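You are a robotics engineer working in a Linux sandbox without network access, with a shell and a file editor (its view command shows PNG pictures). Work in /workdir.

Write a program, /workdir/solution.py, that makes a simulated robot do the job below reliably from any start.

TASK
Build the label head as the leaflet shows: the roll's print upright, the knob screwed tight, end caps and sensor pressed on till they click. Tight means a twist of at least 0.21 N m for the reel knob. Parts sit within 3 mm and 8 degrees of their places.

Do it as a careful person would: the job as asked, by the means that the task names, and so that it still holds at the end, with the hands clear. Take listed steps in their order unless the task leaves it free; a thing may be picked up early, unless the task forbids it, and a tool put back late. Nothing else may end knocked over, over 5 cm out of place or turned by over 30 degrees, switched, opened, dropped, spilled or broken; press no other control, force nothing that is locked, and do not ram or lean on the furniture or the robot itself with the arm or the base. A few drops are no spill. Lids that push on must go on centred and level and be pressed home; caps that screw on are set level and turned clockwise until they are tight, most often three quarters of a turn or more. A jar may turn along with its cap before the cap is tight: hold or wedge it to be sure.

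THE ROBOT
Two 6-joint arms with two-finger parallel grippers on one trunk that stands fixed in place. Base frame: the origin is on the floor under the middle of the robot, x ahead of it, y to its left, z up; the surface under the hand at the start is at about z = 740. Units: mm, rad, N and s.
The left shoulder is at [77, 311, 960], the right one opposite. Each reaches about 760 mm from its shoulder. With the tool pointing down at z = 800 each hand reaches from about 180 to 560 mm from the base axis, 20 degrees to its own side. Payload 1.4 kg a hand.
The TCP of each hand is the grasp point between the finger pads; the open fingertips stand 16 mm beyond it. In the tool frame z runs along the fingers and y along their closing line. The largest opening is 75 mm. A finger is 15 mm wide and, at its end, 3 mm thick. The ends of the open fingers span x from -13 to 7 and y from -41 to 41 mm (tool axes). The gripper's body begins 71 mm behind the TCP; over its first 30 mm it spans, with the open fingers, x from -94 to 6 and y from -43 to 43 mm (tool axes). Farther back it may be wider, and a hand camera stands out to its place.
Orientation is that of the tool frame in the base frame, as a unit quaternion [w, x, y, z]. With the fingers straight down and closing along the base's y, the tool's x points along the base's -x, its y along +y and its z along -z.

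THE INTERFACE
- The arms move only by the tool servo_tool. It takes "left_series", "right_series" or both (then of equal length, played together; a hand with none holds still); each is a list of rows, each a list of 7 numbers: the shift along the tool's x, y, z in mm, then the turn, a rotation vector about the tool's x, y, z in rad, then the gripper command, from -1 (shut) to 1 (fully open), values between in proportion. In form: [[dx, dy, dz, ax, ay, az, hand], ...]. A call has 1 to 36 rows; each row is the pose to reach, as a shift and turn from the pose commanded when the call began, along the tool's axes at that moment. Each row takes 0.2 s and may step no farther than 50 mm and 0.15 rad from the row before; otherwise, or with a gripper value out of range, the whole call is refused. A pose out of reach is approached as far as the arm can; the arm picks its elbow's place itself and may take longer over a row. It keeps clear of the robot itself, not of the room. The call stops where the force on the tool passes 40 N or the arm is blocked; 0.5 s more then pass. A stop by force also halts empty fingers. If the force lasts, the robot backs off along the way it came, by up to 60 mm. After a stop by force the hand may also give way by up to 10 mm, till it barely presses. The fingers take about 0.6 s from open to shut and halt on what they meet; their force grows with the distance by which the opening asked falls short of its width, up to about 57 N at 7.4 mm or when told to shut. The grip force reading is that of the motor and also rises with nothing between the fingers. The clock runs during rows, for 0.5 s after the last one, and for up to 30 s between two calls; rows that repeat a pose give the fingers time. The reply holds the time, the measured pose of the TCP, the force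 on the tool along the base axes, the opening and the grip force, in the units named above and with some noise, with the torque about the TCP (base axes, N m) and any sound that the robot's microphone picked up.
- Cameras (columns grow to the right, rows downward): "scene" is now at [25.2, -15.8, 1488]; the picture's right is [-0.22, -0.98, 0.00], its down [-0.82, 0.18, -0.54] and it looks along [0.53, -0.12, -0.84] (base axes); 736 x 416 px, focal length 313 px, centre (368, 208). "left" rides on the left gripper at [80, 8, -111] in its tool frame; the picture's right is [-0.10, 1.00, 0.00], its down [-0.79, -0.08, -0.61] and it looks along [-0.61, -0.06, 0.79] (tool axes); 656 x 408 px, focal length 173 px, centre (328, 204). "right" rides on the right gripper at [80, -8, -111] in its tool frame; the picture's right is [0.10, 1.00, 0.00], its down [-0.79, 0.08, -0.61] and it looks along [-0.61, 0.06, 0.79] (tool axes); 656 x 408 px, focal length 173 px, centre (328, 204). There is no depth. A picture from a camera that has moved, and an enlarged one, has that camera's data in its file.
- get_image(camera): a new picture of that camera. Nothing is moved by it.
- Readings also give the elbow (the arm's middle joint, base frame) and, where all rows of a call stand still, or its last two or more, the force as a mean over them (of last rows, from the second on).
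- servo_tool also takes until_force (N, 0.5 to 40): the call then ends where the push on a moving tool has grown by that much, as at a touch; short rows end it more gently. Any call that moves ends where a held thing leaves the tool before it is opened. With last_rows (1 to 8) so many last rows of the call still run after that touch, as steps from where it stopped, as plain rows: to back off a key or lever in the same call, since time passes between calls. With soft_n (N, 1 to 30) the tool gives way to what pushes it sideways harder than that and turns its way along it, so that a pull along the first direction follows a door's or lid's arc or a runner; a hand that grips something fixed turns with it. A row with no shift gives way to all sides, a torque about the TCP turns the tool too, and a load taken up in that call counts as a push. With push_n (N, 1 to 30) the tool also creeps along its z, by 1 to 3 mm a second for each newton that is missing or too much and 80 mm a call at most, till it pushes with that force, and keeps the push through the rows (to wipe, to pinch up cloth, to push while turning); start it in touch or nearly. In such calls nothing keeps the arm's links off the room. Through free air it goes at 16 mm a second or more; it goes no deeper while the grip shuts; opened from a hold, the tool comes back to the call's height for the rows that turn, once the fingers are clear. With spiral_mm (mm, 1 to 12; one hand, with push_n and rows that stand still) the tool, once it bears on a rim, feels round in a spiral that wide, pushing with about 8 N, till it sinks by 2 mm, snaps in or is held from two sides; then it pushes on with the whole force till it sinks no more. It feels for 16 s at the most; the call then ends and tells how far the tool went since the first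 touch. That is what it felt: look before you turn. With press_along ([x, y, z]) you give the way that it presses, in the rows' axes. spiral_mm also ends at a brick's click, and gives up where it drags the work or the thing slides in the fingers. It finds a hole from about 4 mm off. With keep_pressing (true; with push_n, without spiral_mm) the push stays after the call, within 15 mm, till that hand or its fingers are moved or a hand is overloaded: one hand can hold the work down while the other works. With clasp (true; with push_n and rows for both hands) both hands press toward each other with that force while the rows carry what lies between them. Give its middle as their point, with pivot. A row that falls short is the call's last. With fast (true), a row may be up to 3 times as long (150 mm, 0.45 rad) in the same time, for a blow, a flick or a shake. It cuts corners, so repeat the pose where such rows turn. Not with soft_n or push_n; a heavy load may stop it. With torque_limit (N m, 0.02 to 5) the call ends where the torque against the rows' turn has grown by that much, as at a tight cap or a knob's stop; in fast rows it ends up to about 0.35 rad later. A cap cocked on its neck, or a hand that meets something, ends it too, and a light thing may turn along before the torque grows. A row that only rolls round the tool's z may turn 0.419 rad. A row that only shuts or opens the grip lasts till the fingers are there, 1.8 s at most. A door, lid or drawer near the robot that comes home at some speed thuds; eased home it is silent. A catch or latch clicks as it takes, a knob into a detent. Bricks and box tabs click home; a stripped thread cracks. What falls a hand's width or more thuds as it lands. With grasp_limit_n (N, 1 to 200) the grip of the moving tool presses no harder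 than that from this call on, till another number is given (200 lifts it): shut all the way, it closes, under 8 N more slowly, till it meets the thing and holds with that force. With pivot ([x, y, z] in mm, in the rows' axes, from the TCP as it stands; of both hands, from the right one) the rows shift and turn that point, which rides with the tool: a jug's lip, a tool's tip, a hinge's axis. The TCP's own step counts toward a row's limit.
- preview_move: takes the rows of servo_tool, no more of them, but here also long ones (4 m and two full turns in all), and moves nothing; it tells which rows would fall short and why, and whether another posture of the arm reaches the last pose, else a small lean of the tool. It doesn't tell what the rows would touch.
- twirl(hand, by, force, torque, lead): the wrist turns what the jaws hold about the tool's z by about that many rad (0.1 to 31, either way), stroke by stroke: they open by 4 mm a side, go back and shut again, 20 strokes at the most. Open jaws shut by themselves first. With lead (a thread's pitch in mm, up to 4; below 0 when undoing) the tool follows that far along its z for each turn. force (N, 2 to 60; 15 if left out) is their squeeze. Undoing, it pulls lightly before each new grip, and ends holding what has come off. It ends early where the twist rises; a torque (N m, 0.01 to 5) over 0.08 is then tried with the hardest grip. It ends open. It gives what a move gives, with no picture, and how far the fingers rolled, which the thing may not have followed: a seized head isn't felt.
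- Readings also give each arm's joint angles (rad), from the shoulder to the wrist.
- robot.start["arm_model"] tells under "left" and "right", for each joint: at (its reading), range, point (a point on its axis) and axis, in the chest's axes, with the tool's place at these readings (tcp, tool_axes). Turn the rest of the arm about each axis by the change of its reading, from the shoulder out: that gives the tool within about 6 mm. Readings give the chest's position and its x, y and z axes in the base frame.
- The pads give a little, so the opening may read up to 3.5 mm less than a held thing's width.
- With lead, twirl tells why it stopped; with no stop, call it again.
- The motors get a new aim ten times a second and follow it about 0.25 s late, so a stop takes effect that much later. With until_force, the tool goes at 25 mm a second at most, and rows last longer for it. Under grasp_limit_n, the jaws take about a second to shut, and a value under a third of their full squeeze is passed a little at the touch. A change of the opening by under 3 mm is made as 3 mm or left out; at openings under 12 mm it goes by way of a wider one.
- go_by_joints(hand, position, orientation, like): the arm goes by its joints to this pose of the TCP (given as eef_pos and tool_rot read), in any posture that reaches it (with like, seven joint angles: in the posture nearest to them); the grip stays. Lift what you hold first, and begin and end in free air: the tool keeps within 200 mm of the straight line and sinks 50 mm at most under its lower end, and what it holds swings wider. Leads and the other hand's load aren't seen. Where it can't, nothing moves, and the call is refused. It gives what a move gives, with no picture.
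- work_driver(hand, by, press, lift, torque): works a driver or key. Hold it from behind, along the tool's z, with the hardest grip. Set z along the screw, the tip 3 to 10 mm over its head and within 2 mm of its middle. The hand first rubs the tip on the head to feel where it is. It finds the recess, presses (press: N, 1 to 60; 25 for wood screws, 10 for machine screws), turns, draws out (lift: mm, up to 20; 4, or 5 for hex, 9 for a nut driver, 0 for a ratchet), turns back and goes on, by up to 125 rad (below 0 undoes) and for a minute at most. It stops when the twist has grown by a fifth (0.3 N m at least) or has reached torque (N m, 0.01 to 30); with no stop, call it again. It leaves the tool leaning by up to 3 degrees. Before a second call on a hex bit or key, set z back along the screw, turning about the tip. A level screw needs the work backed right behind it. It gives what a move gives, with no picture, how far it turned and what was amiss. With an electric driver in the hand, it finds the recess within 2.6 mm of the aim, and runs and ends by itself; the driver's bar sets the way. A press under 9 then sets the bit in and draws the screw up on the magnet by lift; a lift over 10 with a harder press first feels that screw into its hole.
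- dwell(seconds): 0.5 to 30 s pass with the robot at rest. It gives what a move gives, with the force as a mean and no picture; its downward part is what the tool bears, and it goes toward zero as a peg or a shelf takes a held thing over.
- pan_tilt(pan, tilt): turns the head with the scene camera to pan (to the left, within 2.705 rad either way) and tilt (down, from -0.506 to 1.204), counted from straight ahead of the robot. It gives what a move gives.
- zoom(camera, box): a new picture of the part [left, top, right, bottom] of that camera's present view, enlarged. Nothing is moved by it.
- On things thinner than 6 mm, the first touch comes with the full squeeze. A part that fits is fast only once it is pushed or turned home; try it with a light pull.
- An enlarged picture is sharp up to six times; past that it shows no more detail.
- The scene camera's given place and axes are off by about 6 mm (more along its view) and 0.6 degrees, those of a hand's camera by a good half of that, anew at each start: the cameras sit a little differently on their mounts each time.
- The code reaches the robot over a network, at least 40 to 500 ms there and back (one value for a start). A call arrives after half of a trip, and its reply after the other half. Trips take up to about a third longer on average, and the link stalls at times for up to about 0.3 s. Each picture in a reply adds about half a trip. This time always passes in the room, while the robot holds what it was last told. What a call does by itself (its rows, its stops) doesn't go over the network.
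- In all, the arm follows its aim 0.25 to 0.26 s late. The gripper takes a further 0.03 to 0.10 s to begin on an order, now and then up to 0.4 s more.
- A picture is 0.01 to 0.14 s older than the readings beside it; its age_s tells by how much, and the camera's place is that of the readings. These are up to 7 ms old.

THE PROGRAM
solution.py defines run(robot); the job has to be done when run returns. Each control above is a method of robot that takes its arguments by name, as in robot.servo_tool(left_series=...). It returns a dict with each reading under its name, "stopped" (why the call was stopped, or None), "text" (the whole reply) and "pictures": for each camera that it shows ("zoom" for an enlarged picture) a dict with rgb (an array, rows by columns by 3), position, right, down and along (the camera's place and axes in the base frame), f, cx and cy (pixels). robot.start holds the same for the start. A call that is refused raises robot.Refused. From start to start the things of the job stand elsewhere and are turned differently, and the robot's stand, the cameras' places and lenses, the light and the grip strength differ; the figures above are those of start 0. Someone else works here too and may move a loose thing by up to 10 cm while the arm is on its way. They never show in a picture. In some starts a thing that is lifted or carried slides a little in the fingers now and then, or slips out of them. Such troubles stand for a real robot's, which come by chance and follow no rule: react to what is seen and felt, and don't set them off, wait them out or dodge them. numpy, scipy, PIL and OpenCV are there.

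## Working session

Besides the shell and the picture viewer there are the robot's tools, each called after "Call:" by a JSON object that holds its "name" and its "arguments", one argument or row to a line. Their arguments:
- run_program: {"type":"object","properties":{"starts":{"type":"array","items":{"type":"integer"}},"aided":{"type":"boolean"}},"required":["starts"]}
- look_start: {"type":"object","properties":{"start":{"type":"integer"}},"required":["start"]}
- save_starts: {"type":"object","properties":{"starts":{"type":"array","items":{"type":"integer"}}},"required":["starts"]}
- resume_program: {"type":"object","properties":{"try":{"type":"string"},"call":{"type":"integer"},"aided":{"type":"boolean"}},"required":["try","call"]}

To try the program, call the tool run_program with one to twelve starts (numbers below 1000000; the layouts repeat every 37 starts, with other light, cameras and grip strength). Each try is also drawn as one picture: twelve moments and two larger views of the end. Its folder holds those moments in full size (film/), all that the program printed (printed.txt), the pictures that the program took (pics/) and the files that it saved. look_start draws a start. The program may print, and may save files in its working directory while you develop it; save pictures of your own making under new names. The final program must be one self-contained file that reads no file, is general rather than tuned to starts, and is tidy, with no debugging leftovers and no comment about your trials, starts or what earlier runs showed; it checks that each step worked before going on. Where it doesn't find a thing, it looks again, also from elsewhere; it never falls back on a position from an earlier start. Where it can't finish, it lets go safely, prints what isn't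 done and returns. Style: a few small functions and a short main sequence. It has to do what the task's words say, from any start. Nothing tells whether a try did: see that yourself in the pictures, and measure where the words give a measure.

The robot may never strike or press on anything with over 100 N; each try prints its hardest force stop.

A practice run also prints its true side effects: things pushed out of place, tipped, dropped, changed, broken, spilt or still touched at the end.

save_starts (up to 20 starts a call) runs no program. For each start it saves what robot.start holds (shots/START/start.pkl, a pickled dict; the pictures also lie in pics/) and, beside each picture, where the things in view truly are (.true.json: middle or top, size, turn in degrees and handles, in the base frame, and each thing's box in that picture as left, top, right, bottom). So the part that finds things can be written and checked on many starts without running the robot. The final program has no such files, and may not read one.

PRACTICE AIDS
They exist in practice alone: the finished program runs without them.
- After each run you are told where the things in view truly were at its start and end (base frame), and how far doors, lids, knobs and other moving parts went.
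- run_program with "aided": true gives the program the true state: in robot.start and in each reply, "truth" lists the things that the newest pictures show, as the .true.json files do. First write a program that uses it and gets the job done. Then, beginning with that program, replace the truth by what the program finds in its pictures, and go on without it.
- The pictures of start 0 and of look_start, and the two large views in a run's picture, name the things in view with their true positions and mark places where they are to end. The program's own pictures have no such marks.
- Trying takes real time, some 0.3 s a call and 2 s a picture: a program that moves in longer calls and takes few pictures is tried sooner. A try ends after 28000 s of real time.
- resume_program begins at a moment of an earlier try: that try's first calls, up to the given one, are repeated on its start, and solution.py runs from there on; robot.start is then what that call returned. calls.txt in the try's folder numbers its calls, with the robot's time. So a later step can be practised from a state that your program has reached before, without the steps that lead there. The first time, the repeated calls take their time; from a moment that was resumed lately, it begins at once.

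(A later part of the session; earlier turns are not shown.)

```bash
cd /workdir && ls && wc -l src/*.py dev/*.py && cat src/00_head.py src/10_geometry.py src/15_parts.py src/20_vision.py
```

```text
dev
pics
runs
shots
solution.py
src
start0
   18 src/00_head.py
  135 src/10_geometry.py
   80 src/15_parts.py
  127 src/20_vision.py
  148 src/30_arm.py
   97 src/35_finding.py
   85 src/40_bench.py
  186 src/50_planning.py
   41 src/55_calibration.py
   41 dev/base.py
   14 dev/cal_kin.py
   36 dev/cal_kin2.py
   40 dev/cal_parts.py
   52 dev/cal_plate.py
   30 dev/cal_plate2.py
   27 dev/colstat.py
   14 dev/core.py
   26 dev/err0.py
   23 dev/kin.py
   15 dev/lg.py
   18 dev/logwrap.py
   18 dev/main_survey.py
   50 dev/probe1.py
   43 dev/probe2.py
   23 dev/probe3.py
   14 dev/replay.py
    9 dev/t1.py
 1410 total
"""Builds the label head as its leaflet shows. Lengths are in mm, angles in degrees unless they are joints."""
from dataclasses import dataclass
from functools import cached_property, lru_cache

import cv2
import numpy as np
from numpy.linalg import inv, norm
from scipy.optimize import least_squares
from scipy.spatial import ConvexHull
from scipy.spatial.transform import Rotation

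cv2.setNumThreads(1)


class Trouble(Exception):
    """A step did not work out."""


# ---------------------------------------------------------------- poses and shapes

UP = np.array([0.0, 0.0, 1.0])


def rot(vector):
    return cv2.Rodrigues(np.asarray(vector, float))[0]


def rotvec(R):
    return Rotation.from_matrix(R[:3, :3]).as_rotvec()


def pose(at=(0, 0, 0), turn=(0, 0, 0)):
    T = np.eye(4)
    T[:3, :3], T[:3, 3] = rot(turn), at
    return T


def spin(degrees, at=(0, 0, 0)):
    return pose(at, UP * np.radians(degrees))


def apply(T, points):
    return np.asarray(points, float) @ T[:3, :3].T + T[:3, 3]


def shifted(T, by):
    return pose(by) @ T


def bearing(vector):
    return np.degrees(np.arctan2(vector[1], vector[0]))


def angle_between(a, b):
    return np.degrees(np.arctan2(norm(np.cross(a, b)), np.dot(a, b)))


def hull(points):
    """The convex hull of the points as rows [normal, offset]; inside, all rows give less than zero."""
    return np.unique(ConvexHull(points).equations.round(5), axis=0)


def depth_in(planes, points):
    return -(points @ planes[:, :3].T + planes[:, 3]).max(axis=-1)


def hidden(points, eye, solids):
    """Which of the points lie behind one of the convex solids, as seen from the eye."""
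    behind = np.zeros(len(points), bool)
    for planes in solids:
        start = planes[:, :3] @ eye + planes[:, 3] + 0.15
        slope = (points - eye) @ planes[:, :3].T
        cut = -start / np.where(abs(slope) < 1e-9, 1e-9, slope)
        enter = np.where(slope <= -1e-9, cut, 0).max(axis=1)
        behind |= np.maximum(enter, 0) < np.minimum(np.where(slope > -1e-9, cut, 1).min(axis=1), 1)
    return behind


class Prism:
    """An upright cylinder (size: radius) or box (size: two half widths); without height, a mere outline."""

    def __init__(self, size, bottom, top=None, at=(0, 0)):
        self.size, self.bottom, self.top = size, bottom, bottom if top is None else top
        self.at, self.round = np.array(at, float), np.isscalar(size)
        self.solid = self.top > self.bottom

    def outline(self, z, step):
        """Points round the outline at height z, and its directions there."""
        if self.round:
            a = np.linspace(0, 2 * np.pi, max(12, int(6.3 * self.size / step)), endpoint=False)
            return (np.c_[self.at + self.size * np.c_[np.cos(a), np.sin(a)], 0 * a + z],
                    np.c_[-np.sin(a), np.cos(a), 0 * a])
        corners = np.c_[self.corners(), [z] * 4]
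        return stack(line(corners[k - 1], corners[k], step) for k in range(4))

    def corners(self):
        if self.round:
            return self.outline(0, self.size / 4)[0][:, :2]
        return self.at + np.array([[1, 1], [-1, 1], [-1, -1], [1, -1]]) * self.size

    def vertices(self):
        return np.array([[*c, z] for c in self.corners() for z in (self.bottom, self.top)])

    def edges(self, eye, step):
        found = [self.outline(z, step) for z in {self.bottom, self.top}]
        if self.top - self.bottom > 5:
            uprights = self.corners()
            if self.round:
                to_eye = eye[:2] - self.at
                half = np.arccos(min(1, self.size / max(norm(to_eye), 1e-6)))
                a = np.radians(bearing(to_eye)) + np.array([half, -half])
                uprights = self.at + self.size * np.c_[np.cos(a), np.sin(a)]
            found += [line([*c, self.bottom], [*c, self.top], step) for c in uprights]
        return stack(found)


def line(a, b, step):
    a, b = np.array(a), np.array(b)
    count = max(2, int(norm(b - a) / step))
    return a + np.outer((np.arange(count) + 0.5) / count, b - a), np.tile((b - a) / norm(b - a), (count, 1))


def stack(pairs):
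    return tuple(np.concatenate(column) for column in zip(*pairs))


class Shape:
    """A rigid thing made of prisms; its origin is the middle of its foot."""

    def __init__(self, *prisms):
        self.prisms = prisms
        bodies = [p for p in prisms if p.solid]
        self.vertices = np.concatenate([p.vertices() for p in bodies])
        self.solids = [hull(p.vertices()) for p in bodies]
        self.height = self.vertices[:, 2].max()
        self.radius = norm(self.vertices[:, :2], axis=1).max()
        self.middle = UP * self.height / 2
        self.cloud = np.concatenate([p.outline(z, 8)[0] for p in bodies for z in np.arange(p.top, p.bottom, -15)])

    def edges(self, eye, step):
        points, along = stack(p.edges(eye, step) for p in self.prisms)
        seen = ~hidden(points, eye, self.solids)
        return points[seen], along[seen]


def grid(*ranges):
    return np.stack(np.meshgrid(*ranges, indexing="ij"), axis=-1).reshape(-1, len(ranges)).astype(float)


def placed(solids, T):
    return [planes @ inv(T) for planes in solids]


# ---------------------------------------------------------------- the kit

TABLE = 740.0
DECK, COLLAR = 14.3, 17.4  # heights of the plate's face and of its collars over the table
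SPINDLE, BACK_PIN, FRONT_PIN = (-90, 20), (-12, 40), (-30, -45)
SHAFT, POST, SOCKET, DOWELS = (45, 25), (106, 36), (30, -45), (100, -45)

PLATE = Shape(
    Prism((139, 74), 4, DECK),
    Prism(12, DECK, COLLAR, SPINDLE), Prism(4, COLLAR, 89.5, SPINDLE),
    Prism(8, DECK, COLLAR, BACK_PIN), Prism(4, COLLAR, 66.8, BACK_PIN),
    Prism(8, DECK, COLLAR, FRONT_PIN), Prism(4, COLLAR, 66.8, FRONT_PIN),
    Prism(12, DECK, COLLAR, SHAFT), Prism((5, 5), COLLAR, 51.7, SHAFT),
    Prism(18, DECK, COLLAR, POST), Prism(12.4, COLLAR, 51.5, POST),
    Prism(3, DECK, 35.8, (84, -45)), Prism(3, DECK, 35.8, (116, -45)),
    Prism((20.2, 12.2), DECK, 21.4, SOCKET), Prism((17.5, 9.5), 21.4, at=SOCKET))
PLATE_FACE = grid(np.arange(-130, 131, 20), np.arange(-60, 61, 20), [DECK])

# Colours are ranges of log(red / green), log(blue / green) and log(green), each counted from the table's own.
BARE = (-0.12, 0.15), (-0.07, 0.07), (-0.9, 0.4)
PALE = (0.17, 0.5), (-0.12, 0.12), (-0.55, 1.0)
WHITE = (0.17, 0.5), (-0.12, 0.12), (-0.05, 1.0)
GREY = (0.18, 0.5), (-0.08, 0.12), (-0.7, 0.2)
BLACK = (0.08, 0.5), (-0.08, 0.12), (-2.2, -0.25)
YELLOW = (0.25, 0.62), (-1.2, -0.16), (-0.4, 1.0)
BROWN = (0.25, 0.68), (-0.55, -0.14), (-1.6, 0.25)
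ORANGE = (0.62, 1.1), (-0.8, -0.16), (-0.7, 0.4)
RED = (0.75, 1.7), (-0.22, 0.1), (-1.9, -0.3)
BLUE = (-0.6, 0.2), (0.28, 1.0), (-1.4, 0.1)
GREEN = (-0.7, 0.05), (-0.8, -0.22), (-1.3, 0.3)


@dataclass(eq=False)
class Part:
    name: str
    shape: Shape
    colour: tuple
    seat: tuple  # its foot on the plate
    entry: float  # the height of its foot where it meets what takes it
    hold: float  # the pads' height on it
    floor: float = 0  # the fingers stay above this height on it
    period: int = 0  # the turn after which it fits again; 0 if it is round
    squeeze: float = 40  # N
    push: float = 0  # N to click it home
    at: np.ndarray = None  # its pose, if known
    spot: np.ndarray = None  # where it shows in the scene camera
    done: bool = False

    def width(self, spin_degrees):
        size = next(p for p in self.shape.prisms if p.top > self.hold).size
        return 2 * (size if np.isscalar(size) else size[round(spin_degrees / 90 + 1) % 2])


def kit():
    """The parts in the leaflet's order."""
    roller = Shape(Prism(10, 0.5, 41.3), Prism(4.55, 41.7))
    cap = Shape(Prism(9, 0, 12), Prism(7, 12, 14))
    return [
        Part("reel hub", Shape(Prism(37.5, 0, 3), Prism(12.4, 3, 43), Prism(11.4, 44), Prism(4.5, 43.3)),
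             BLACK, (*SPINDLE, COLLAR), 91, 24, floor=3),
        Part("label roll", Shape(Prism(28.9, 0, 40), Prism(13, 40), Prism(15.7, 40)),
             YELLOW, (*SPINDLE, COLLAR + 3), COLLAR + 44, 20),
        Part("reel disc", Shape(Prism(37.5, 0, 3), Prism(12.6, 3, 14.6), Prism(4.5, 14.6)),
             GREY, (*SPINDLE, COLLAR + 44), 91, 10.5, floor=3),
        Part("reel knob", Shape(Prism(10, 0, 5), Prism(15.5, 5, 16.3), Prism(4.3, 16.3)),
             ORANGE, (*SPINDLE, COLLAR + 59), 91, 9),
        Part("back guide roller", roller, WHITE, (*BACK_PIN, COLLAR), 68, 18),
        Part("front guide roller", roller, WHITE, (*FRONT_PIN, COLLAR), 68, 18),
        Part("back end cap", cap, BLUE, (*BACK_PIN, COLLAR + 42), 68, 8, push=25),
        Part("front end cap", cap, BLUE, (*FRONT_PIN, COLLAR + 42), 68, 8, push=25),
        Part("card core", Shape(Prism(16.5, 0, 41.6), Prism(13, 41.6)),
             BROWN, (*POST, COLLAR), 53, 20, squeeze=10),
        Part("drive roller", Shape(Prism(16, 0.8, 41), Prism((5.5, 5.5), 41.8)),
             RED, (*SHAFT, COLLAR), 53, 18, period=90),
        Part("peel block", Shape(Prism((25.9, 8.9), 0, 41.7), Prism(3.6, 41.7, at=(16, 0)), Prism(3.6, 41.7, at=(-16, 0))),
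             WHITE, (*DOWELS, DECK), 37, 18, period=180),
        Part("gap sensor", Shape(Prism((16.8, 8.8), 0, 16), Prism((16.8, 8.8), 16, 47.2)),
             GREEN, (*SOCKET, DECK), 21.5, 22, period=180, push=25)]


# ---------------------------------------------------------------- fitting shapes to pictures

class View:
    """A picture and its camera; `camera` is the camera's pose in the frame that things are fitted in."""

    def __init__(self, picture):
        self.rgb, self.f = picture["rgb"], picture["f"]
        self.centre = np.array([picture["cx"], picture["cy"]]) - 0.5
        self.camera = pose(picture["position"])
        self.camera[:3, :3] = Rotation.from_matrix(
            np.array([picture["right"], picture["down"], picture["along"]]).T).as_matrix()
        self.size = np.array(self.rgb.shape[1::-1])
        self.smooth = cv2.GaussianBlur(np.sqrt(self.rgb.astype(np.float32) * 255), (0, 0), 1.0)
        self.blinds = []

    def project(self, points):
        local = (points - self.camera[:3, 3]) @ self.camera[:3, :3]
        return local[..., :2] / np.maximum(local[..., 2:], 1) * self.f + self.centre

    def on_plane(self, pixels, z):
        rays = np.c_[(np.atleast_2d(pixels) - self.centre) / self.f, np.ones(len(np.atleast_2d(pixels)))]
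        rays = rays @ self.camera[:3, :3].T
        return self.camera[:3, 3] + rays * (z - self.camera[2, 3]) / np.minimum(rays[:, 2:], -1e-3)

    def inside(self, pixels, rim=3):
        return ((pixels > rim) & (pixels < self.size - 1 - rim)).all(axis=-1)

    @cached_property
    def edge_distance(self):
        """For each of eight directions, the distance to the nearest edge that runs across it."""
        dx, dy = (cv2.Sobel(self.smooth, cv2.CV_32F, *order) for order in ((1, 0), (0, 1)))
        strongest = np.hypot(dx, dy).argmax(axis=2)[..., None]
        dx, dy = (np.take_along_axis(d, strongest, 2)[..., 0] for d in (dx, dy))
        floor = max(6.0, 2.0 * np.median(np.hypot(dx, dy)))
        edges = cv2.Canny((8 * dx).astype(np.int16), (8 * dy).astype(np.int16), 8 * floor, 16 * floor, L2gradient=True)
        sector = np.arctan2(dy, dx) / np.pi * 8
        return np.array([cv2.distanceTransform(np.uint8((edges == 0) | (abs((sector - k + 4) % 8 - 4) > 1)),
                                               cv2.DIST_L2, 3) for k in range(8)])

    def visible_edges(self, shape, T, count):
        """Points on those edges of the shape at T that are in sight, and the edges' normals in the picture."""
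        eye = self.camera[:3, 3]
        points, along = shape.edges(apply(inv(T), eye), (6 * shape.radius + shape.height) * 2 / count)
        world = apply(T, points)
        pixels = self.project(world)
        runs = self.project(world + 0.1 * along @ T[:3, :3].T) - pixels
        seen = self.inside(pixels) & ~hidden(world, eye, self.blinds) & (norm(runs, axis=1) > 1e-6)
        runs = runs[seen] / norm(runs[seen], axis=1, keepdims=True)
        return points[seen], np.c_[-runs[:, 1], runs[:, 0]]

    def edge_offsets(self, pixels, normals, reach):
        """How far along each normal the likeliest edge lies, and how clear it is (0 to 1)."""
        steps = np.arange(-2 * reach - 1.5, 2 * reach + 1.6, 0.5)
        grid = (pixels[:, None] + normals[:, None] * steps[:, None]).astype(np.float32)
        profile = cv2.remap(self.smooth, grid, None, cv2.INTER_CUBIC, borderMode=cv2.BORDER_REPLICATE)
        slope = norm(profile[:, 2:] - profile[:, :-2], axis=2)
        before, here, after, steps = slope[:, :-2], slope[:, 1:-1], slope[:, 2:], steps[2:-2]
        clear = here ** 2 / (here ** 2 + 3.0 ** 2) * ((here >= before) & (here > after))
        best = np.arange(len(pixels)), (clear * here ** 0.3 * np.exp(-0.5 * (steps / reach) ** 2)).argmax(axis=1)
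        bend = np.minimum(before[best] - 2 * here[best] + after[best], -1e-6)
        return steps[best[1]] + np.clip(0.25 * (before[best] - after[best]) / bend, -0.5, 0.5), clear[best]


def moved(points, pivot, changes):
    """The points under each of the changes [turn about the pivot, shift]."""
    turns = Rotation.from_rotvec(changes[:, :3]).as_matrix()
    return (points - pivot) @ turns.transpose(0, 2, 1) + pivot + changes[:, None, 3:]


def change_pose(change, pivot):
    return pose(pivot + change[3:], change[:3]) @ pose(-pivot)


def doubt(turn, shift, axes=np.eye(3)):
    """The spread of a pose: degrees about and mm along the given axes."""
    return np.kron(np.eye(2), axes[:3, :3]) * np.r_[np.radians(np.ones(3) * turn), np.ones(3) * shift]


def search(view, shape, T, spread, pivot, rounds=5, tries=400):
    """A rough change of pose, in units of the spread, that lays the shape's edges on the picture's, and how well."""
    points, normals = view.visible_edges(shape, T, 130)
    if len(points) < 12:
        return np.zeros(6), 0.0
    points = apply(T, points)
    sector = np.round(np.arctan2(normals[:, 1], normals[:, 0]) / np.pi * 8).astype(int) % 8
    dice = np.random.default_rng(0)
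    guesses = dice.normal(size=(3 * tries, 6)) * 1.2
    for left in range(rounds, 0, -1):
        pixels = view.project(moved(points, pivot, guesses @ spread.T))
        slack = np.clip(0.3 * np.median(norm(pixels[:40] - pixels[0], axis=2)), 2.5, 2.5 * left)
        column, row = np.clip(np.round(pixels), 0, view.size - 1).astype(int).transpose(2, 0, 1)
        match = np.maximum(0, 1 - view.edge_distance[sector, row, column] / slack).mean(axis=1)
        best = guesses[np.argsort(0.004 * (guesses ** 2).sum(axis=1) - match)[:14]]
        scatter = dice.normal(size=(tries, 6)) * 0.35 * guesses.std(axis=0) * dice.random((tries, 1))
        guesses = np.r_[best, best[dice.integers(0, len(best), tries)] + scatter]
    return best[0], match.max()


def fit(views, shape, guess, spread, pivot=None, rough=True):
    """The pose of the shape that best explains the views, and the share of its edges that they bear out."""
    pivot = apply(guess, shape.middle) if pivot is None else pivot
    u = search(views[0], shape, guess, spread, pivot)[0] if rough else np.zeros(6)
    for reach in (4, 3, 2, 1.5, 1.5, 1):
        T = change_pose(spread @ u, pivot) @ guess
        rows, misses, weights = [np.eye(6)], [-u], [np.ones(6)]
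        for view in views:
            points, normals = view.visible_edges(shape, T, 400)
            if len(points) < 12:
                continue
            pixels = view.project(moved(apply(guess, points), pivot, (u + 0.01 * np.eye(7, 6, -1)) @ spread.T))
            offsets, clear = view.edge_offsets(pixels[0], normals, reach)
            rows.append(((pixels[1:] - pixels[0]) * normals).sum(axis=2).T / 0.01)
            misses.append(offsets)
            weights.append(0.25 * clear)
        if len(rows) == 1:
            return guess, 0.0
        rows, misses, weights = (np.concatenate(a) for a in (rows, misses, weights))
        step = np.zeros(6)
        for _ in range(4):
            trust = weights / (1 + ((misses - rows @ step) / (0.5 * reach)) ** 2)
            trust[:6] = 1
            step = np.linalg.solve((rows.T * trust) @ rows, (rows.T * trust) @ misses)
        u = u + step
    borne = (weights > 0.1) & (abs(misses - rows @ step) < 1.2)
    return change_pose(spread @ u, pivot) @ guess, borne[6:].mean()
```

```bash
cd /workdir && cat src/30_arm.py src/35_finding.py src/40_bench.py
```

```text
# ---------------------------------------------------------------- the arms

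DOWN = pose(turn=(0, np.pi, 0))
LINKS = [(0, 0, 0), (20, 0, 0), (0, 0, 264), (245, 0, 60), (0, 0, -74), (0, 0, 0)]
HINGES = np.eye(3)[[2, 1, 1, 1, 0, 2]]
FLANGE = pose((-44, 0, -166.3)) @ DOWN
UPPER_ARM, FOREARM, STRAIGHT = 264.0, np.hypot(245, 60), -np.arctan2(245, 60)
LOWEST = np.array([-2.5, -1.53, STRAIGHT, -3.1, -1.53, -2.05])
HIGHEST = np.array([2.5, 2.05, 1.48, -0.035, 1.53, 2.05])
OPEN = 75.0


def forward(base, joints):
    T = pose(base)
    for link, hinge, angle in zip(LINKS, HINGES, joints):
        T = T @ pose(link, hinge * angle)
    return T @ FLANGE


def inverse(base, tools):
    """The joint angles for any number of tool poses; the elbow's is under its limit where they are too far."""
    wrist = tools @ inv(FLANGE)
    x, y, z = np.moveaxis(wrist[..., :3, 3] - base, -1, 0)
    yaw = np.arctan2(y, x)
    ahead = np.cos(yaw)[..., None] * wrist[..., 0, :3] + np.sin(yaw)[..., None] * wrist[..., 1, :3]
    aside = np.cos(yaw)[..., None] * wrist[..., 1, :3] - np.sin(yaw)[..., None] * wrist[..., 0, :3]
    pitch = np.arctan2(ahead[..., 2], wrist[..., 2, 2])
    out, up = np.hypot(x, y) + 74 * np.sin(pitch) - 20, z + 74 * np.cos(pitch)
    cosine = (out ** 2 + up ** 2 - UPPER_ARM ** 2 - FOREARM ** 2) / (2 * UPPER_ARM * FOREARM)
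    bend = np.arccos(np.clip(cosine, -1, 1)) - np.maximum(cosine - 1, 0)
    shoulder = np.arctan2(out, up) - np.arctan2(FOREARM * np.sin(bend), UPPER_ARM + FOREARM * np.cos(bend))
    return np.stack([yaw, shoulder, bend + STRAIGHT, pitch - shoulder - bend - STRAIGHT,
                     -np.arcsin(np.clip(aside[..., 2], -1, 1)), np.arctan2(aside[..., 0], aside[..., 1])], axis=-1)


@lru_cache(None)
def hand_pieces(gap):
    """The corners of the convex pieces of a hand, in its tool frame: the two blades first."""
    def slab(side, *rows):
        return np.array([(x, side * (gap / 2 + y), z) for z, back, front, thick in rows
                         for x in (back, front) for y in (0, thick)])
    blades = [slab(side, (16, -5, 7, 3), (-18, -38, 7, 10)) for side in (1, -1)]
    roots = [slab(side, (-18, -38, 7, 10), (-42, -94, 7, 24), (-68, -94, 7, 27)) for side in (1, -1)]
    return blades + roots + [grid((-94, 7), (-46, 46), (-101, -60)), grid((-80, -10), (-34, 34), (-215, -101)),
                             grid((-10, 80), (-14, 14), (-134, -116)), grid((68, 106), (-24, 24), (-140, -102))]


@lru_cache(None)
def hand_solids(gap):
    return [hull(piece) for piece in hand_pieces(gap)]


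class Arm:
    """One arm. Poses going in and out are true ones: the errors of its readings are calibrated away."""

    def __init__(self, robot, name):
        self.robot, self.name, self.side = robot, name, 1 if name == "left" else -1
        self.base = np.array([60.0, 300.0 * self.side, 960.0])
        self.errors = np.zeros(15)  # six joints' zeros, the shift of the base, the camera's turn and shift
        self.opening, self.load, self.grip = OPEN, None, None
        self.note(robot.start)
        self.mount = inv(self.reading) @ View(robot.start["pictures"][name]).camera

    def note(self, reply):
        w, *xyz = reply[self.name + "_tool_rot"]
        self.reading = pose(reply[self.name + "_eef_pos"], Rotation.from_quat([*xyz, w]).as_rotvec())
        self.gap, self.force = reply[self.name + "_finger_gap"], np.array(reply[self.name + "_contact_force"])
        return reply

    def true_tool(self, reading, errors):
        joints = inverse(self.base, reading)
        return forward(self.base + errors[6:9], joints + errors[:6]) @ inv(forward(self.base, joints)) @ reading

    def true_camera(self, reading, errors):
        return self.true_tool(reading, errors) @ self.mount @ pose(errors[12:], errors[9:12])

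    @property
    def tool(self):
        return self.true_tool(self.reading, self.errors)

    def joints(self, tools):
        return inverse(self.base + self.errors[6:9], tools)

    def slack(self, tools):
        """How far each joint stays from its limits, in rad."""
        joints = self.joints(tools) - self.errors[:6]
        return np.minimum(joints - LOWEST, HIGHEST - joints)

    def as_read(self, tool):
        reading = tool
        for _ in range(3):
            reading = reading @ inv(self.true_tool(reading, self.errors)) @ tool
        return reading

    def play(self, steps, **options):
        """Runs poses given from the commanded one; raises Trouble if the load is lost on the way."""
        rows = [[*T[:3, 3].tolist(), *rotvec(T).tolist(), self.opening / OPEN * 2 - 1] for T in steps]
        return self.note(self.robot.servo_tool(**{self.name + "_series": rows}, **options))

    def follow(self, path, rest=0, **options):
        origin = self.reading
        steps = [inv(origin) @ self.as_read(T) for T in path]
        steps += steps[-1:] * rest
        done = np.eye(4)
        for first in range(0, len(steps), 36):
            reply = self.play([inv(done) @ T for T in steps[first:first + 36]], **options)
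            if reply["stopped"]:
                break
            done = steps[first:first + 36][-1]
        return reply

    def move(self, goal, step=20.0, rest=0, **options):
        """Goes straight to a pose."""
        start = self.tool
        shift, turn = goal[:3, 3] - start[:3, 3], rotvec(inv(start) @ goal)
        count = int(max(norm(shift) / step, norm(turn) / 0.1)) + 1
        path = [shifted(start, s * shift) @ pose(turn=s * turn) for s in np.arange(1, count + 1) / count]
        return self.follow(path, rest, **options)

    def set_opening(self, opening, **options):
        self.opening = min(opening, OPEN)
        return self.play([np.eye(4)] * 3, **options)

    def look(self, around=None, radius=None):
        """A picture of the hand's camera; enlarged if a place is given."""
        view = take(self.robot, self.name, self.lens, around, radius) if around is not None else \
            View(self.robot.get_image(camera=self.name)["pictures"][self.name])
        self.reading = view.camera @ inv(self.mount)
        view.camera = self.true_camera(self.reading, self.errors)
        view.blinds = placed(hand_solids(round(self.gap))[:6], self.tool)
        return view

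    @property
    def lens(self):
        view = View(self.robot.start["pictures"][self.name])
        view.camera = self.true_camera(self.reading, self.errors)
        return view


def take(robot, camera, whole, around, radius):
    """An enlarged picture of a place that the view `whole` shows."""
    depth = max(apply(inv(whole.camera), around)[2], 40)
    half = np.clip(radius * whole.f / depth, whole.size[1] / 12, whole.size[1] / 2) * whole.size / whole.size[1]
    middle = np.clip(whole.project(around), half, whole.size - half)
    box = np.round(np.r_[middle - half, middle + half]).astype(int).tolist()
    return View(robot.zoom(camera=camera, box=box)["pictures"]["zoom"])


# ---------------------------------------------------------------- finding things on the table

ON_TABLE = doubt((0.01, 0.01, 8), (5, 5, 0.3))
MAP_STEP, MAP_CORNER, MAP_SIZE = 4.0, np.array([100.0, -800.0]), (200, 400)
MAP = grid(*[MAP_CORNER[k] + MAP_STEP * np.arange(MAP_SIZE[k]) for k in (0, 1)], [TABLE])


def table_colour(view):
    pixels = view.project(grid(np.arange(250, 700, 10), np.arange(-450, 450, 10), [TABLE]))
    column, row = np.round(pixels[view.inside(pixels)]).astype(int).T
    samples = np.log(view.rgb[row, column] + 8.0)
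    return np.median(samples[samples[:, 1] - samples[:, 0] > 0.15], axis=0)


def colour_mask(view, table, colour):
    red, green, blue = np.moveaxis(np.log(cv2.GaussianBlur(view.rgb, (0, 0), 0.6) + 8.0) - table, -1, 0)
    return np.uint8(np.logical_and.reduce([(low < value) & (value < high) for value, (low, high)
                                           in zip((red - green, blue - green, green), colour)]))


def from_above(view, mask, height=0.0):
    pixels = view.project(MAP + UP * height).reshape(*MAP_SIZE, 2).astype(np.float32)
    return cv2.remap(mask, pixels, None, cv2.INTER_NEAREST)


def silhouette(view, points, margin=0):
    mask = np.zeros(view.rgb.shape[:2], np.uint8)
    cv2.fillConvexPoly(mask, cv2.convexHull(np.round(view.project(points)).astype(np.int32)), 1)
    return cv2.dilate(mask, np.ones((2 * margin + 1,) * 2, np.uint8))


def blobs(view, mask, least, most):
    """The middles of the mask's patches that cover between so many square mm, the largest first."""
    _, _, stats, middles = cv2.connectedComponentsWithStats(mask)
    depth = apply(inv(view.camera), view.on_plane(middles, TABLE + 20))[:, 2]
    area = stats[:, cv2.CC_STAT_AREA] * (depth / view.f) ** 2
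    return [middles[k] for k in np.argsort(-area) if k and least < area[k] < most]


def rough_plate(view, table):
    """The pose, up to a half turn, of the pale patch that has the plate's outline."""
    pale = from_above(view, colour_mask(view, table, PALE), DECK).astype(np.float32)
    offsets = grid(*[np.arange(-46, 47) * MAP_STEP] * 2, [0])
    best = []
    for yaw in range(0, 180, 4):
        beyond = (abs(apply(spin(-yaw), offsets)[:, :2]) - (139, 74)).max(axis=1).reshape(93, 93)
        within, rim = beyond < 0, (beyond > 3) & (beyond < 20)
        score = cv2.filter2D(pale, -1, np.float32(within / within.sum() - rim / rim.sum()))
        best.append((score.max(), yaw, score.argmax()))
    _, yaw, cell = max(best)
    return spin(yaw, MAP[cell])


def find_leaflet(view, table, plate):
    """The leaflet's patch in the picture, and points on its face."""
    paper = colour_mask(view, table, WHITE) & (1 - silhouette(view, apply(plate, PLATE.vertices), 1))
    paper = cv2.morphologyEx(cv2.morphologyEx(paper, cv2.MORPH_OPEN, np.ones((2, 2))), cv2.MORPH_CLOSE, np.ones((3, 3)))
    paper &= silhouette(view, grid((450, 1000), (-600, 600), (TABLE, TABLE + 280)))
    outline = max(cv2.findContours(paper, cv2.RETR_EXTERNAL, cv2.CHAIN_APPROX_NONE)[0], key=cv2.contourArea)
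    patch = cv2.morphologyEx(cv2.drawContours(0 * paper, [outline], 0, 1, -1), cv2.MORPH_OPEN, np.ones((15, 15)))
    columns = np.flatnonzero(patch.any(axis=0))[::3]
    foot = view.on_plane(np.c_[columns, len(patch) - patch[::-1, columns].argmax(axis=0)], TABLE)
    return cv2.dilate(patch, np.ones((3, 3))), np.concatenate([foot + (0.25 * z, 0, z) for z in range(0, 280, 20)])


def upright(part):
    return [spin(yaw) for yaw in range(0, max(part.period, 1), 15)]


def lying(part, turns=24):
    """The ways in which the part lies on its side, its middle over the origin."""
    roll = spin(90) if part.period == 180 else np.eye(4)
    return [spin(yaw, UP * part.width(0) / 2) @ pose(turn=(0, np.pi / 2, 0)) @ pose(-part.shape.middle) @ roll
            for yaw in np.arange(turns) * 360 / turns]


def stands(at):
    return at[2, 2] > 0.9


def identify(view, part, mask, middle):
    """The pose of the part that best explains a patch of its colour, and how well it does."""
    trials = []
    for rest in upright(part) + (lying(part) if part.floor == 0 else []):
        top = apply(rest, part.shape.vertices)[:, 2].max()
        height = top if part.colour is WHITE else max(part.floor, 0.7 * top * (part.floor == 0))
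        guess = shifted(rest, view.on_plane(middle, TABLE + height)[0] - UP * height)
        change, match = search(view, part.shape, guess, ON_TABLE, apply(guess, part.shape.middle), 3, 60)
        trials.append((match + 0.1 * stands(rest), change_pose(ON_TABLE @ change, apply(guess, part.shape.middle)) @ guess))
    results = []
    for _, guess in sorted(trials, key=lambda trial: -trial[0])[:4]:
        at, borne = fit([view], part.shape, guess, ON_TABLE / 2)
        filled = mask[silhouette(view, apply(at, part.shape.vertices)) > 0].mean()
        results.append((borne * min(1.0, filled / 0.12), at))
    return max(results, key=lambda result: result[0] + 0.03 * stands(result[1]))


# ---------------------------------------------------------------- what is known of the bench

SHELF = np.r_[grid((100, 130, 160), np.arange(-415, 416, 20), (860, 893)),
              grid((70, 115), (-345, -320, -300, -280, -255, 255, 280, 300, 320, 345), (920, 950, 980, 1010))]


class Bench:
    def __init__(self, robot):
        self.robot, self.parts = robot, kit()
        self.arms = [Arm(robot, "left"), Arm(robot, "right")]
        self.plate, self.leaflet, self.free = None, np.zeros((0, 3)), None
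        self.scene_error = np.eye(4)

    def obstacles(self, without=None):
        clouds = [SHELF, self.leaflet]
        if self.plate is not None:
            clouds.append(apply(self.plate, np.r_[PLATE.cloud, PLATE_FACE]))
        clouds += [apply(p.at, p.shape.cloud) for p in self.parts if p.at is not None and p is not without]
        return np.concatenate(clouds)

    def mounted_solids(self):
        return [s for p in self.parts if p.done for s in placed(p.shape.solids, p.at)]

    def scene(self, whole=None, around=None, radius=None):
        view = take(self.robot, "scene", whole, around, radius) if whole else \
            View(self.robot.get_image(camera="scene")["pictures"]["scene"])
        view.camera = view.camera @ self.scene_error
        return view

    def find_plate(self):
        """Finds the plate, and levels the scene camera by it."""
        for pan in (0.0, 0.15, -0.15):
            self.robot.pan_tilt(pan=pan, tilt=1.0)
            whole = self.scene()
            rough = rough_plate(whole, table_colour(whole))
            view = self.scene(whole, rough[:3, 3] + 30 * UP, 150)
            seen, borne = max((fit([view], PLATE, rough @ spin(half), doubt((0.6, 0.6, 2), 6)) for half in (0, 180)),
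                              key=lambda result: result[1])
            seen, borne = fit([view], PLATE, seen, doubt(1, 10), rough=False)
            if borne > 0.7:
                self.plate = spin(bearing(seen[:, 0]), (*seen[:2, 3], TABLE))
                self.scene_error = inv(view.camera) @ self.plate @ inv(seen) @ view.camera
                whole.camera = whole.camera @ self.scene_error
                self.leaflet_patch, self.leaflet = find_leaflet(whole, table_colour(whole), self.plate)
                return
        raise Trouble("the plate is not to be seen")

    def survey(self):
        """Looks over the table and finds anew each loose part that is not where it was."""
        whole = self.scene()
        table = table_colour(whole)
        bare = from_above(whole, colour_mask(whole, table, BARE))
        self.free = cv2.distanceTransform(cv2.medianBlur(bare, 3), cv2.DIST_L2, 3) * MAP_STEP
        open_view = (1 - self.leaflet_patch) & (1 - silhouette(whole, apply(self.plate, PLATE.vertices[:8]), 1))
        open_view &= silhouette(whole, MAP[self.free.ravel() > 30], 14)
        loose = [p for p in self.parts if not p.done]
        spots = {p: blobs(whole, colour_mask(whole, table, p.colour) & open_view,
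                          0.2 * p.width(0) ** 2, 6 * p.shape.radius * max(p.shape.radius, p.shape.height)) for p in loose}
        for part in loose:
            if part.spot is None or not any(norm(spot - part.spot) < 1.5 for spot in spots[part]):
                part.at = part.spot = None
        close_ups = {}
        for part in sorted(loose, key=lambda p: -p.shape.radius):
            if part.at is None:
                self.seek(part, whole, table, spots[part], close_ups)

    def seek(self, part, whole, table, spots, close_ups):
        best = 0.55
        for spot in spots[:6]:
            column, row = np.round(spot).astype(int)
            if any(silhouette(whole, apply(p.at, p.shape.vertices))[row, column]
                   for p in self.parts if p.at is not None and p is not part):
                continue
            place = whole.on_plane(spot, TABLE + 20)[0]
            key = next((key for key in close_ups if norm(spot - key) < 5), tuple(spot))
            view = close_ups[key] = close_ups.get(key) or self.scene(whole, place, 75)
            mask = colour_mask(view, table, part.colour)
            borne, at = identify(view, part, mask, view.project(place))
            print("  seek", part.name, place.round(), round(borne, 2), at[:3, 3].round(), round(at[2, 2], 1))
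            if borne > best:
                best, part.at, part.spot = borne, at, spot
            if borne > 0.8:
                return
```

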